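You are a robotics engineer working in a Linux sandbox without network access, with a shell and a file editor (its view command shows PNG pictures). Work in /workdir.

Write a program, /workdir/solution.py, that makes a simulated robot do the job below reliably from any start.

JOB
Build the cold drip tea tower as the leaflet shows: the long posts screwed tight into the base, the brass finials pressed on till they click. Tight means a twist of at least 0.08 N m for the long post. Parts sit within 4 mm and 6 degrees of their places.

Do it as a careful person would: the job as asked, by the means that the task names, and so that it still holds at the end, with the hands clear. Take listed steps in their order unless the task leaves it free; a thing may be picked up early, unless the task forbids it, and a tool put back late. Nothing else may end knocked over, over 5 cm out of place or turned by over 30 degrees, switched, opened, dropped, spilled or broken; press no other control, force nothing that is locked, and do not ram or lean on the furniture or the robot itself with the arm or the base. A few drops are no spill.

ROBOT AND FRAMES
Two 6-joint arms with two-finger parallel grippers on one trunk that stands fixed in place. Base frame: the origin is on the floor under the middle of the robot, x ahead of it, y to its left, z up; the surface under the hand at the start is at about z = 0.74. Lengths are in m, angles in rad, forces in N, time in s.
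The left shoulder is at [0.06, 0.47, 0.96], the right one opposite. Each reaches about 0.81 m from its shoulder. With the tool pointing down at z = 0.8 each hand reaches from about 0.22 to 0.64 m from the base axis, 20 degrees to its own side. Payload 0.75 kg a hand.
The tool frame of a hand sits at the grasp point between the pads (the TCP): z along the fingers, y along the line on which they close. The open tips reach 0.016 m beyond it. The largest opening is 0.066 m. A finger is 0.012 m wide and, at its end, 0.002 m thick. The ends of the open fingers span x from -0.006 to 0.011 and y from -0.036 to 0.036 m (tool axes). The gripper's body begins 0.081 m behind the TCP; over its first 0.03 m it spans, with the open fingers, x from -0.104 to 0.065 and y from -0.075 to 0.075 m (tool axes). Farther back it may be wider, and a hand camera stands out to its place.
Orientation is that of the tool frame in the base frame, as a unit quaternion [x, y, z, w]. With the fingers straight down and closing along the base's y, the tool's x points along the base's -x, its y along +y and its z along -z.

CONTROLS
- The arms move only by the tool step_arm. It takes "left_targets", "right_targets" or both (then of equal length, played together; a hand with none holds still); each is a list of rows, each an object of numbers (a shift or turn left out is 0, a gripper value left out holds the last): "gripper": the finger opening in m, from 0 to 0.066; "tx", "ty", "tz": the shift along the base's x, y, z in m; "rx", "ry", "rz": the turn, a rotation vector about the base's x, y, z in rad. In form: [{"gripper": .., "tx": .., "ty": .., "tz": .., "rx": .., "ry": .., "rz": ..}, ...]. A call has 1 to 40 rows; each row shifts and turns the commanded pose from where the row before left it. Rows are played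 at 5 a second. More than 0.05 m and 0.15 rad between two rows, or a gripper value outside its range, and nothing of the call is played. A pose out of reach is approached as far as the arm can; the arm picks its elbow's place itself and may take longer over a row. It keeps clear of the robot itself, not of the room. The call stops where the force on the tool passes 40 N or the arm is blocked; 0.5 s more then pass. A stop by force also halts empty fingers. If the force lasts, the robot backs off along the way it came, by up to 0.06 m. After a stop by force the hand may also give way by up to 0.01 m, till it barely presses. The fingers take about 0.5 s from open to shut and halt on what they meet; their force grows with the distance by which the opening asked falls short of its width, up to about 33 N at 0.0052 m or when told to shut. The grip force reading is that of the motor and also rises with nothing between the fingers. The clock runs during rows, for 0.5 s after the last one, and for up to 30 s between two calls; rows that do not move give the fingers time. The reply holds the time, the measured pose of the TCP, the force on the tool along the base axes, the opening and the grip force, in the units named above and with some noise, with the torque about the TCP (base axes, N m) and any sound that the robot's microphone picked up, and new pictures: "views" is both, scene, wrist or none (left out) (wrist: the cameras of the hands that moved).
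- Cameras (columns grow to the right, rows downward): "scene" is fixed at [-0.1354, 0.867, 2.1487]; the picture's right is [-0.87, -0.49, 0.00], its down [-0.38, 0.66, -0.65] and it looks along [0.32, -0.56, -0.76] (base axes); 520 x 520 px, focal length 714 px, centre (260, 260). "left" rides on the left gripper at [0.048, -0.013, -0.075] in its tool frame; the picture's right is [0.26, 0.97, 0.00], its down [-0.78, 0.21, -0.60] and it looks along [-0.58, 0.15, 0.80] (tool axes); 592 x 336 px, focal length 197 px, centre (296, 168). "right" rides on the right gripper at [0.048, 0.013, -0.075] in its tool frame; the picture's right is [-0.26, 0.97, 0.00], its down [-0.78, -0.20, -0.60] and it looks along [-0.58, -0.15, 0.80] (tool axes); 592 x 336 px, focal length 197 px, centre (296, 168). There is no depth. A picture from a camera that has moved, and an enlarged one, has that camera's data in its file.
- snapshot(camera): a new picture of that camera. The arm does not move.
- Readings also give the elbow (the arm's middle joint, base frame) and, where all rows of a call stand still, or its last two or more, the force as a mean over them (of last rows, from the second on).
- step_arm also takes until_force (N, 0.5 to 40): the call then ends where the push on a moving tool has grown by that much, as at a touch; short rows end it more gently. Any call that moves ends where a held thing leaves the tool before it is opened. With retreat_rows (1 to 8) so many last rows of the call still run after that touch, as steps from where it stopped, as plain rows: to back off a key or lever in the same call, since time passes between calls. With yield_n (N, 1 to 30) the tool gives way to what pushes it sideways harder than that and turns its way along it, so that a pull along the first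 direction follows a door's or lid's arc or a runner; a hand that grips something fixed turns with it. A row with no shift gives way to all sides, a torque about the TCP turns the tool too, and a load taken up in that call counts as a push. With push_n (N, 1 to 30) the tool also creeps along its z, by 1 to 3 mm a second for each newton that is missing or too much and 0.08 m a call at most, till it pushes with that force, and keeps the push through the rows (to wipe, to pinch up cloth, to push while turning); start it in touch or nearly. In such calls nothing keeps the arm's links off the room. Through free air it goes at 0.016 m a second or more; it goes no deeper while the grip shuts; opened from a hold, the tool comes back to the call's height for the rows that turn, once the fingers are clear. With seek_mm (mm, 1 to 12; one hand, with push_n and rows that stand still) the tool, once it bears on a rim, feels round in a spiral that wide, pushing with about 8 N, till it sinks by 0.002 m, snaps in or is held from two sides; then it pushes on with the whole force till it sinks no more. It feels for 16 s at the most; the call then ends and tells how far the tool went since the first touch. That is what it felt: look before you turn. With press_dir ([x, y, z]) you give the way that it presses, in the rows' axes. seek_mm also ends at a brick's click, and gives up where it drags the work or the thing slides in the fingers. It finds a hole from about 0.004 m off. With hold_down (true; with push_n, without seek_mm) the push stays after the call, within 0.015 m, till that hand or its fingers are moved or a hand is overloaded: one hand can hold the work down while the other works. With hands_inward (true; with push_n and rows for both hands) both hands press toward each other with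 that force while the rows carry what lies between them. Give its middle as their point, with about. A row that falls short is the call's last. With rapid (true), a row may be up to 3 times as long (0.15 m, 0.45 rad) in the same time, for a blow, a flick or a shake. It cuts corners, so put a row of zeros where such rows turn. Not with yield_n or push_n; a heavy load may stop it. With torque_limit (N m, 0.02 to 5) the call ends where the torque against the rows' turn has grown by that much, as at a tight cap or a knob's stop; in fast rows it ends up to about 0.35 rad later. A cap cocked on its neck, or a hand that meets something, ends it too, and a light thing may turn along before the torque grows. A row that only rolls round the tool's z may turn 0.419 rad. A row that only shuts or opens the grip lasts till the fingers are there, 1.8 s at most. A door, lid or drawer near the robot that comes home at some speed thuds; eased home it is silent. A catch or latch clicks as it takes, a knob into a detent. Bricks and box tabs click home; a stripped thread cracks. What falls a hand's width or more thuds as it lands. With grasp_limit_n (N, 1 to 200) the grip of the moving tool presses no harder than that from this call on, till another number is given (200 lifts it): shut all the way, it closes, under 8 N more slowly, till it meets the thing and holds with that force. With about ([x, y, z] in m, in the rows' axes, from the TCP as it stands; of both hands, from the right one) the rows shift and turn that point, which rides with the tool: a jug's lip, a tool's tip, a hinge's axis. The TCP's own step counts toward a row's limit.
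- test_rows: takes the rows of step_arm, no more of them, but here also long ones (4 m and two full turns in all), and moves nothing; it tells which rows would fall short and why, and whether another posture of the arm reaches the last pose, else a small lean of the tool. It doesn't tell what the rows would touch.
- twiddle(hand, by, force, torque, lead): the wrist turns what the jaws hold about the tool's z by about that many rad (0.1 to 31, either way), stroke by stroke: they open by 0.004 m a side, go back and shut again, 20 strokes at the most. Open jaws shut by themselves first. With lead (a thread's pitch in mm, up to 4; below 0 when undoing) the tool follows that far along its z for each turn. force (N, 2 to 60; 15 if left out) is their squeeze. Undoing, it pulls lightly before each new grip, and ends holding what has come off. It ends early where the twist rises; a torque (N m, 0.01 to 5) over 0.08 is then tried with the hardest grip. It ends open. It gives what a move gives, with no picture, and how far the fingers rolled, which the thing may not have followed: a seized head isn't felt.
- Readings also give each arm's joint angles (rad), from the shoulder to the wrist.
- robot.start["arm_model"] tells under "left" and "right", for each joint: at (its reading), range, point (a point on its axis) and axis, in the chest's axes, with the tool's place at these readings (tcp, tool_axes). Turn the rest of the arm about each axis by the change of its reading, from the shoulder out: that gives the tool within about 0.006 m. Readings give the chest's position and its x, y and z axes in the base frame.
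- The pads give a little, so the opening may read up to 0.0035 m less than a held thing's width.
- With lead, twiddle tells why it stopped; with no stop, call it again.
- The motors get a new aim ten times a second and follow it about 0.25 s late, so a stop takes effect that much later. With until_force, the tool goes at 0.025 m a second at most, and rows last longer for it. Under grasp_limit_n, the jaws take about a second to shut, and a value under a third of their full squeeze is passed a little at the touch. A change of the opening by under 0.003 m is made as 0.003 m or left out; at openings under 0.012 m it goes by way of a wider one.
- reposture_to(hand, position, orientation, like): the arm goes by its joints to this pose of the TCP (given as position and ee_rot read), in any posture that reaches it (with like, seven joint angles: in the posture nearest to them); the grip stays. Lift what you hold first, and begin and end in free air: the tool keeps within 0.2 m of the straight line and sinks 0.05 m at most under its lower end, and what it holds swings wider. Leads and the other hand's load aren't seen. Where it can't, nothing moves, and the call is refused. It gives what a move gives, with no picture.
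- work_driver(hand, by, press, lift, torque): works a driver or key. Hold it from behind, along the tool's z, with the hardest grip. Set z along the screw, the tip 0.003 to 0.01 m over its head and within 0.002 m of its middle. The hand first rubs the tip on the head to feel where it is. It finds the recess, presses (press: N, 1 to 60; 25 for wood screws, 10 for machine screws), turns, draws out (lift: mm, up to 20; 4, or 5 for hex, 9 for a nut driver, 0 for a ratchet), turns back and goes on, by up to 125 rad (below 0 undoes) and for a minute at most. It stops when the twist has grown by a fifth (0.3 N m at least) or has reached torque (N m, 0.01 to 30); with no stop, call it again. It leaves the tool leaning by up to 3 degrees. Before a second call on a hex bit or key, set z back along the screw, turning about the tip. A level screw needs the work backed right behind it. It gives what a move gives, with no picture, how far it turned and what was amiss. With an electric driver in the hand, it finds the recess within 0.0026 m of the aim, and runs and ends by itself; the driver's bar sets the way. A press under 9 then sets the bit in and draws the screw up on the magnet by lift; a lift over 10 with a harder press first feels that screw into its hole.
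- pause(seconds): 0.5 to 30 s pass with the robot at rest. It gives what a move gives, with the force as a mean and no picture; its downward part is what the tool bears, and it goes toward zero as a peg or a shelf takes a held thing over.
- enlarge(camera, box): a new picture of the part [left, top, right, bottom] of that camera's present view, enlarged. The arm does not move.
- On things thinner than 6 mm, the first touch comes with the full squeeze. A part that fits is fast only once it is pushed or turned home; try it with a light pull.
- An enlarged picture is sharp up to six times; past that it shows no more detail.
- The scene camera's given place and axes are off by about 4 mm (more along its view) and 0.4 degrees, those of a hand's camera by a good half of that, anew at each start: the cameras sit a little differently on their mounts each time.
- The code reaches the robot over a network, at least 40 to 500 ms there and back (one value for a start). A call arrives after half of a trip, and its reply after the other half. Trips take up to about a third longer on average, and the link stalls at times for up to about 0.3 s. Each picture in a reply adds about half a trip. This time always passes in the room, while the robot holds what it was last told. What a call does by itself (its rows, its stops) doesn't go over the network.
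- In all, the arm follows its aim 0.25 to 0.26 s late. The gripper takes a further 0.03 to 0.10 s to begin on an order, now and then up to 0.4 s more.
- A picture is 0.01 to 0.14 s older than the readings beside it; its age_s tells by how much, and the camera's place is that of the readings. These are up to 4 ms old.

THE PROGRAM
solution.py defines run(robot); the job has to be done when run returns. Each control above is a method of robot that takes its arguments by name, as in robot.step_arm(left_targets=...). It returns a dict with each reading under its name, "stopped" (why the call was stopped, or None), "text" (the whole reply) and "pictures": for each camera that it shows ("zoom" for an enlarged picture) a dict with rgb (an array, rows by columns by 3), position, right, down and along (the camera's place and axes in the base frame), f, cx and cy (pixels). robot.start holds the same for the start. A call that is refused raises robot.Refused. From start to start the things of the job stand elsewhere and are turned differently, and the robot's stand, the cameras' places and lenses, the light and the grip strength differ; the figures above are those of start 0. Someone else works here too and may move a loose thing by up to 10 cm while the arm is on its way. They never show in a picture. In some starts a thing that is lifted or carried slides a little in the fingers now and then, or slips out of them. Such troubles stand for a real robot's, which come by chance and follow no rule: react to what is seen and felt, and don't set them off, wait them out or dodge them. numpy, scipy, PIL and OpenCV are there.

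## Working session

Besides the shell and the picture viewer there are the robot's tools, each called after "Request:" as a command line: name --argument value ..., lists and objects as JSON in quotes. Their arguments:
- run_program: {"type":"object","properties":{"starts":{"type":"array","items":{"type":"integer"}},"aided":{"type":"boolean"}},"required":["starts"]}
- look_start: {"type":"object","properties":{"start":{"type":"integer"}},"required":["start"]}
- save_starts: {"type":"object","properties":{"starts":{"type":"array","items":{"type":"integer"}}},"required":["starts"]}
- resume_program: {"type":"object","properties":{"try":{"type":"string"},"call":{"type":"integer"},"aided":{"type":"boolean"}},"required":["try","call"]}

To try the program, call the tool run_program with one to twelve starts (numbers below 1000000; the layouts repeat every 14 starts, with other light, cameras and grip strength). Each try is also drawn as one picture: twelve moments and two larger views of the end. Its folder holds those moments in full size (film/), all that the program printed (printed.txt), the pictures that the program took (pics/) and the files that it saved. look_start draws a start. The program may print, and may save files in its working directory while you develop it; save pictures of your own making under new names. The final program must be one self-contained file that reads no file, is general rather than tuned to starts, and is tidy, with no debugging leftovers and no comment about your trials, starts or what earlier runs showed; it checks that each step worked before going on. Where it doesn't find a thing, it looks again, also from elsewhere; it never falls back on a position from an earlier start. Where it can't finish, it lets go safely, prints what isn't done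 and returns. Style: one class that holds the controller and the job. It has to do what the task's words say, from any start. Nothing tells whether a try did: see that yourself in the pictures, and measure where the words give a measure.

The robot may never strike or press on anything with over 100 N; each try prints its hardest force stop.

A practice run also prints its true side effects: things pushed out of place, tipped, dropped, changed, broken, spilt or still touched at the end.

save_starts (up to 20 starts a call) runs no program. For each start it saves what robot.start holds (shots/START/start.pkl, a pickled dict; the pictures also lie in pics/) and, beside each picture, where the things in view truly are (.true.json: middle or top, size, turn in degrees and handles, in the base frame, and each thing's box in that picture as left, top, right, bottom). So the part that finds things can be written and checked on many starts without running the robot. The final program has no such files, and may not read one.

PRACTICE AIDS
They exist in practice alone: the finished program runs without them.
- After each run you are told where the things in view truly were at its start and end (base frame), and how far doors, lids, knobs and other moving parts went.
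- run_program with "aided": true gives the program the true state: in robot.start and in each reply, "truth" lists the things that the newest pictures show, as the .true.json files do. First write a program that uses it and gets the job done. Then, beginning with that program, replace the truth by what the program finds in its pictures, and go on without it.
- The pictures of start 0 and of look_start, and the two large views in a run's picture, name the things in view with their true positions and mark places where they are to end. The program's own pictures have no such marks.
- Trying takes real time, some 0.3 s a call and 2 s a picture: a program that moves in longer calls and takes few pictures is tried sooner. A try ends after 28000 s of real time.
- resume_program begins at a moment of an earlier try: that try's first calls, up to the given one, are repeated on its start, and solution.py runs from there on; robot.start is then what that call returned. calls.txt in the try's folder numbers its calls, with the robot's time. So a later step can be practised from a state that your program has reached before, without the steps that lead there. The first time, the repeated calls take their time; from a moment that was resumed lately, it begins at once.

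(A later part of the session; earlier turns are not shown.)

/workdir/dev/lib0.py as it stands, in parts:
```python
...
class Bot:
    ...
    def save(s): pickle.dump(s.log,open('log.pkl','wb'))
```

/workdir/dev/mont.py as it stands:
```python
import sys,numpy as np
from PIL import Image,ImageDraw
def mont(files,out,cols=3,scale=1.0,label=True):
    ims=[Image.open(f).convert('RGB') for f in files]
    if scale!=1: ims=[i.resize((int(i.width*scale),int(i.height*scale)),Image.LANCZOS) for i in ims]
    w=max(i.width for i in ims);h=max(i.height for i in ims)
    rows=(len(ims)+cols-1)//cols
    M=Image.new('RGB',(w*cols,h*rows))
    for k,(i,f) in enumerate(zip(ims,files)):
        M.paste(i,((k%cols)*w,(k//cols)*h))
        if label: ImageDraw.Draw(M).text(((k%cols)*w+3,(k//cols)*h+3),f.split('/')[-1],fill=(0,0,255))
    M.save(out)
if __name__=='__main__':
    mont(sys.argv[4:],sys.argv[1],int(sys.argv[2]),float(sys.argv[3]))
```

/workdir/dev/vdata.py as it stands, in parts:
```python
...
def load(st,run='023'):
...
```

View /workdir/runs/040_start116/film.png

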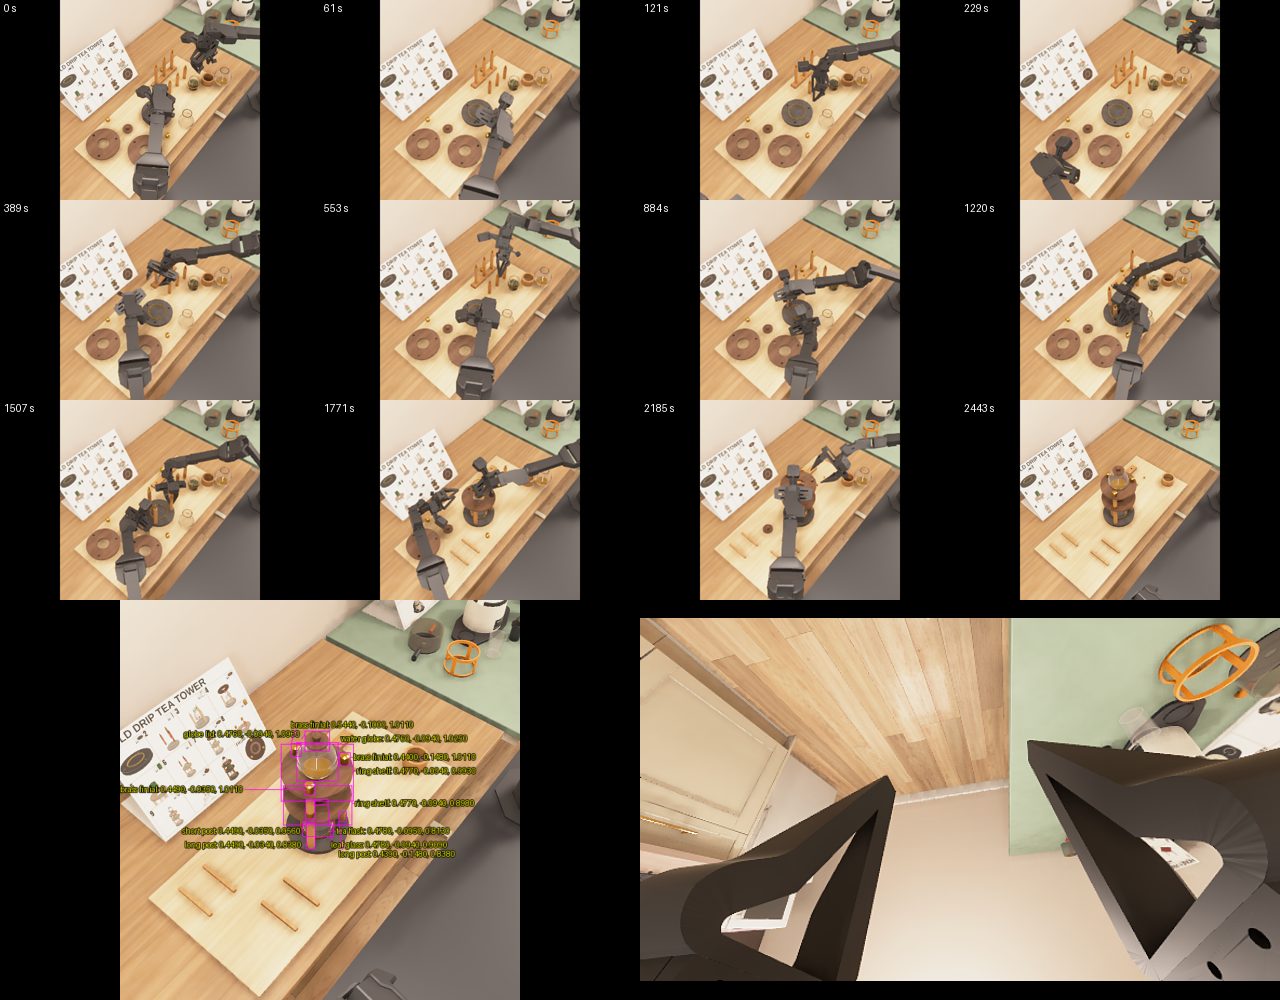

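```bash
cd /workdir/runs; python3 - <<'E'
from PIL import Image,ImageDraw
import glob,json,numpy as np
ends={114:(.482,.012),115:(.486,.011),116:(.477,-.094),117:(.487,.065),118:(.433,.01),119:(.488,.06),120:(.491,.055),121:(.48,.064),122:(.433,-.092),123:(.437,.011)}
M=Image.new('RGB',(5*300,2*380))
for k,(s,c) in enumerate(ends.items()):
    f=sorted(glob.glob(f'040_start{s}/film/*.png'))[-1]; im=Image.open(f).convert('RGB'); d=json.load(open(f'040_start{s}/pics/000_scene.json'))
    p=np.array([*c,.92])-d['position']; z=p@d['along']; sc=im.width/520; u=sc*(d['cx']+d['f']*(p@d['right'])/z); v=sc*(d['cy']+d['f']*(p@d['down'])/z); h=sc*d['f']*.2/z
    t=im.crop((int(u-h*.79),int(v-h),int(u+h*.79),int(v+h))).resize((300,380),Image.LANCZOS); ImageDraw.Draw(t).text((4,4),str(s),fill=(0,0,255)); M.paste(t,(k%5*300,k//5*380))
M.save('/tmp/m.png')
E
python3 - <<'E'
import re
L=[l.split() for l in open('/workdir/runs/040_start118/calls.txt') if l.strip()]
s=''.join({'step_arm':'s','reposture_to':'r','enlarge':'e','snapshot':'n'}.get(l[-1],'?') for l in L)
for k in range(0,760,95): print(k+1,L[k][1],s[k:k+95])
E
```

```text
1 0.8 rrsrsreeeessrnsrnsrnsrnsrnsrnsrnsrnsrsrnsrnsrnsrnsrnsrnsrnsrnsresrsesesssssrsreeseeseeseesssees
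96 258.3 rsrssssreessreessssreesssreessssreessssreessssreessssreessssreessssreessssreessssreessssreessss
191 413.1 reessssreessssreessssreessssreesssreessssreessssreessssreessssreessssreessssreessssreesssreesss
286 561.0 sssssesrsesesssssssrsrsrseeseeseeseeseeseessseesrssssreessreesssreessssreessssreesssreessssrees
381 738.0 sssreessssreessssreessssreessssreessssreessssreessssreessssreessssreessssreessssreesssreessssre
476 920.6 essssreessssreesssreessssreessssssssrssrsrssssreessreesssreessssreessssreessssreessssreesssssss
571 1108.8 sesrsessesssssrsrseeseeseeseessseesrssssreessreesssreessssreesssreessssreesssreessssreessssrees
666 1293.0 sssreessssreesssreessssreessssreessssreessssssssesrsesessssssrsrsrseeseeseeseessseeesrsesesssss
```

View /tmp/m.png

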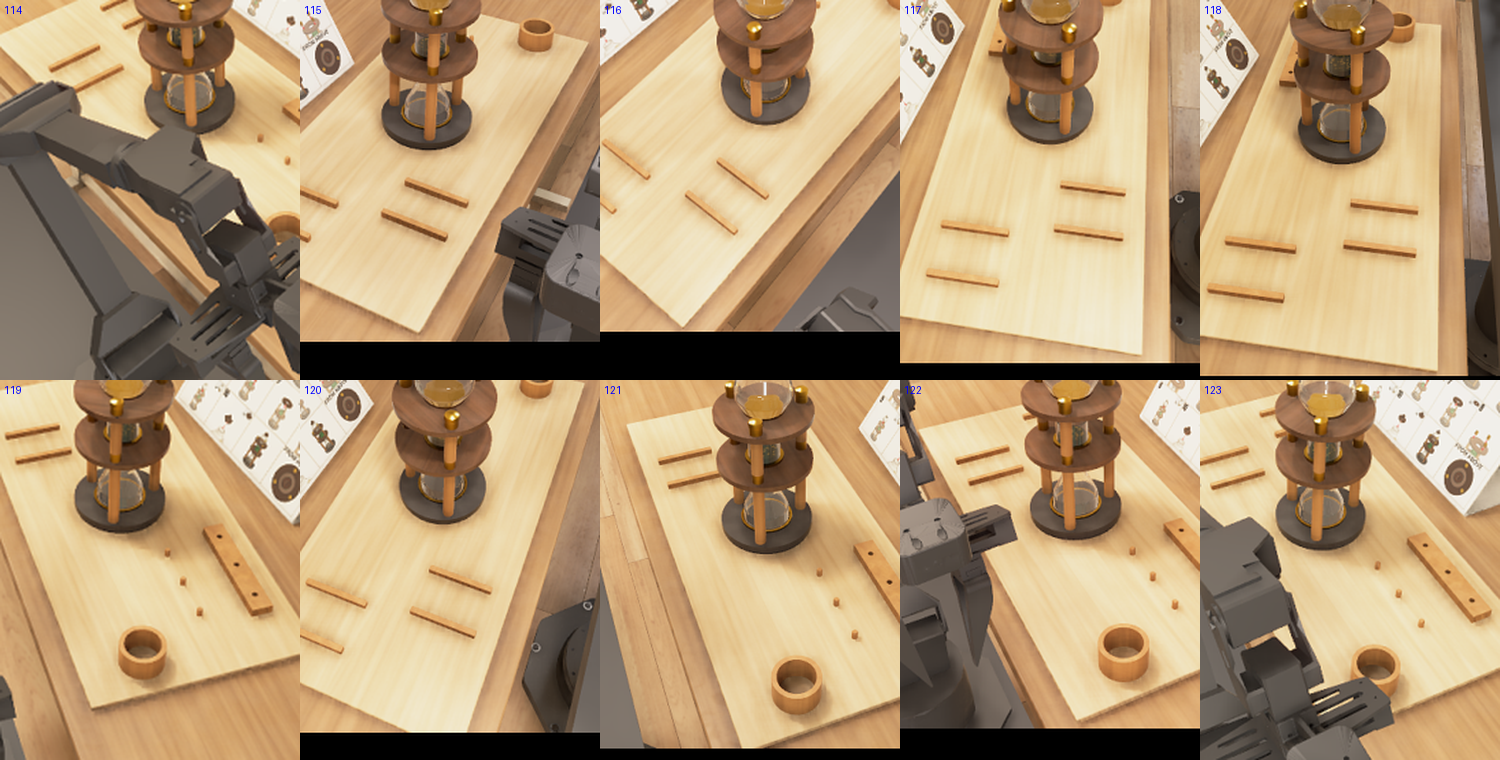

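```bash
cd /workdir/runs; python3 - <<'E'
import glob,os,json,sys
sys.path.insert(0,'../dev')
from mont import mont
R='040_start118'
L=[l.split() for l in open(R+'/calls.txt') if l.strip()]
calls=[int(l[0]) for l in L if l[-1] in('enlarge','snapshot')]
fs=sorted([f for f in glob.glob(R+'/pics/*.png') if not os.path.basename(f).startswith('000')],key=lambda f:int(os.path.basename(f).split('_')[0]))
print(len(calls),len(fs)); m=dict(zip(calls,fs))
sel=[c for c in calls if 336<c<570]; print(sel)
own=sel[0::2]; oth=sel[1::2]
idx=[0,2,4,6,8,12,16,20,len(own)-9,len(own)-8,len(own)-4,len(own)-1]
mont([m[own[i]] for i in idx]+[m[oth[i]] for i in idx],'/tmp/m.png',6,.44); print([own[i] for i in idx])
E
```

```text
379 379
[340, 341, 345, 346, 351, 352, 358, 359, 365, 366, 371, 372, 378, 379, 385, 386, 392, 393, 399, 400, 406, 407, 413, 414, 420, 421, 427, 428, 434, 435, 441, 442, 448, 449, 455, 456, 462, 463, 468, 469, 475, 476, 482, 483, 489, 490, 495, 496, 502, 503, 523, 524, 528, 529, 534, 535, 541, 542, 548, 549, 555, 556, 562, 563]
[340, 351, 365, 378, 392, 420, 448, 475, 495, 502, 541, 562]
```

View /tmp/m.png

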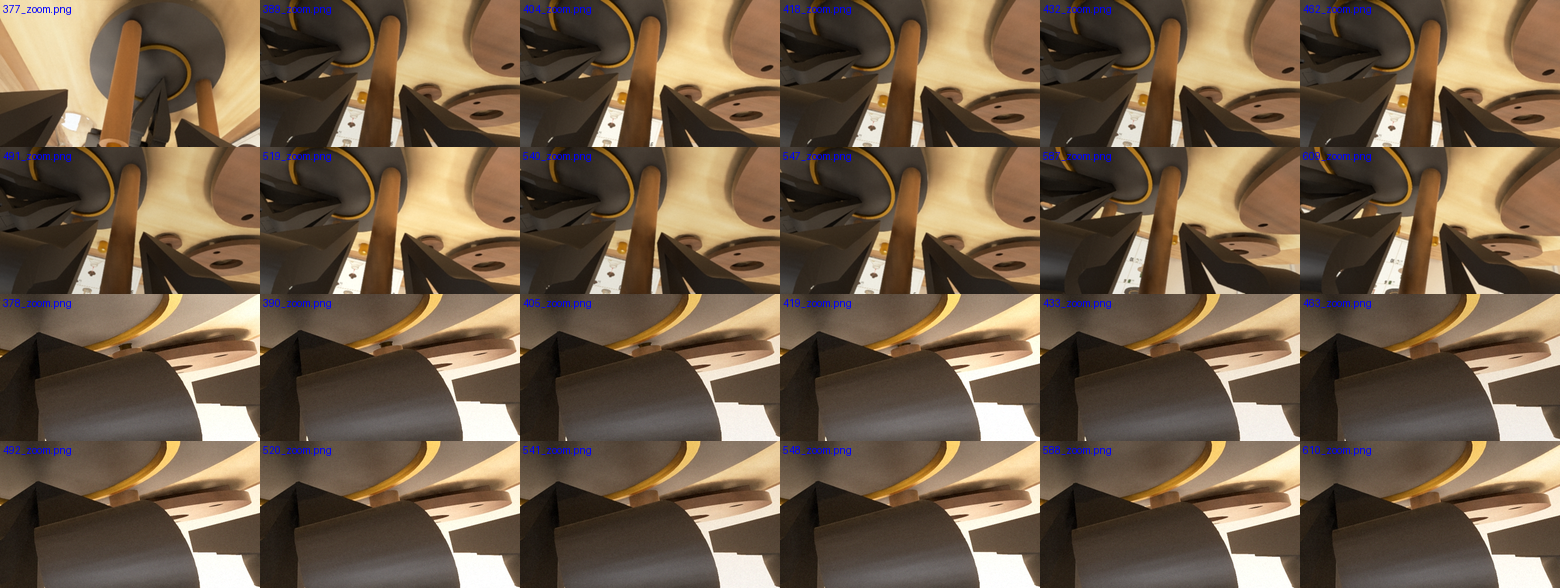

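```bash
cd /workdir/runs; python3 - <<'E'
import glob,os,json,sys,re
sys.path.insert(0,'../dev')
from mont import mont
out=[]
for R in ('040_start119','040_start120'):
    L=[l.split() for l in open(R+'/calls.txt') if l.strip()]
    s=''.join({'step_arm':'s','reposture_to':'r','enlarge':'e','snapshot':'n'}.get(l[-1],'?') for l in L)
    calls=[int(l[0]) for l in L if l[-1] in('enlarge','snapshot')]
    fs=sorted([f for f in glob.glob(R+'/pics/*.png') if not os.path.basename(f).startswith('000')],key=lambda f:int(os.path.basename(f).split('_')[0]))
    m=dict(zip(calls,fs)); ov=[x.start()+1 for x in re.finditer('eeee',s)]; rr=[x.start()+1 for x in re.finditer('r(s*)r',s) if x.start()>70 and len(x.group(1))==0]
    print(R,'overviews',[(c,L[c-1][1]) for c in ov],'rr',rr)
    c=[c for c in ov if c>70][0]; k=calls.index(c); out+=[m[x] for x in calls[k-4:k]]+[m[x] for x in calls[k+4:k+10]]
mont(out,'/tmp/m.png',5,.52)
E
cd /workdir; cmp solution.py runs/040_start114/solution.py && echo "solution.py is the tested file"; grep -n -i "open(\|pickle\|truth\|start [0-9]\|run [0-9]\|trial run\|debug\|TODO" solution.py; grep -n "print(" solution.py; grep -n "^class " solution.py
```

```text
040_start119 overviews [(7, '18.5'), (89, '220.7'), (860, '1472.2')] rr []
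040_start120 overviews [(7, '20.2'), (1014, '1796.9')] rr []
solution.py is the tested file
750:def footprint(part):
1210:        room = np.min([norm((spots - middle(other))[:, :2]) - footprint(other) - .03 * other.seated
1789:                print(f"Setback: {trouble}.")
1809:            print(f"The tower is not begun: {trouble}.")
1816:        print(f"Not done: {', '.join(missing)}." if missing else "The tower is built.")
794:class Setback(Exception):
798:class Impasse(Setback):
806:class TowerBuilder:
```

View /tmp/m.png

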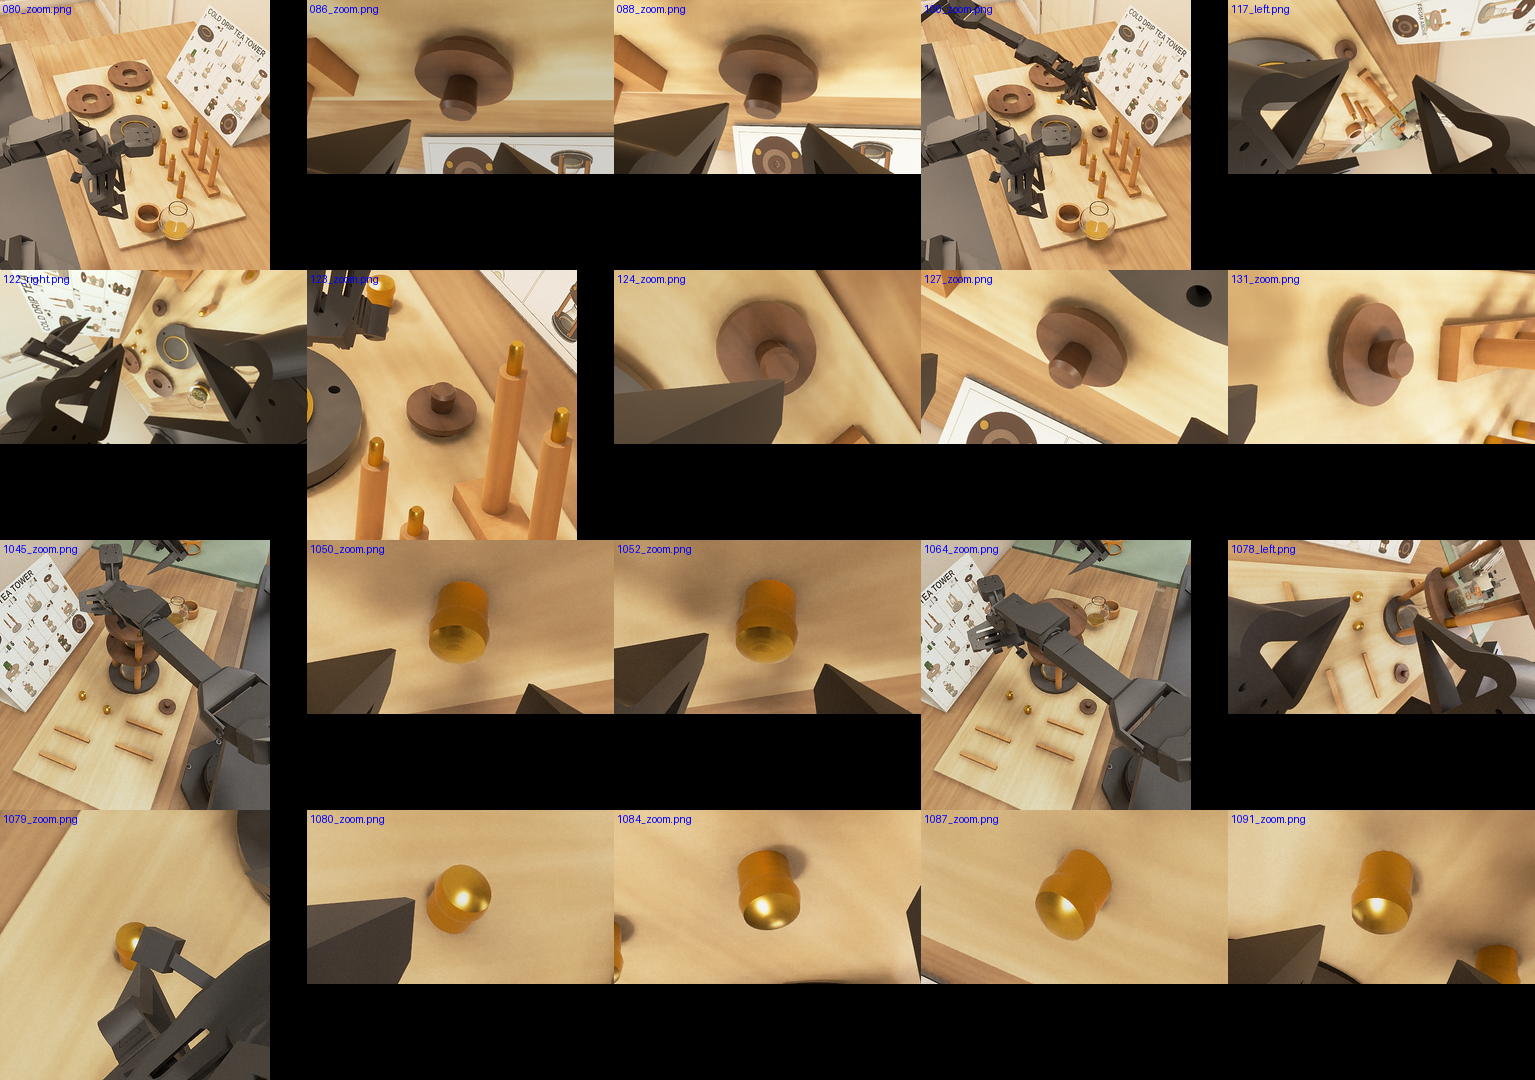

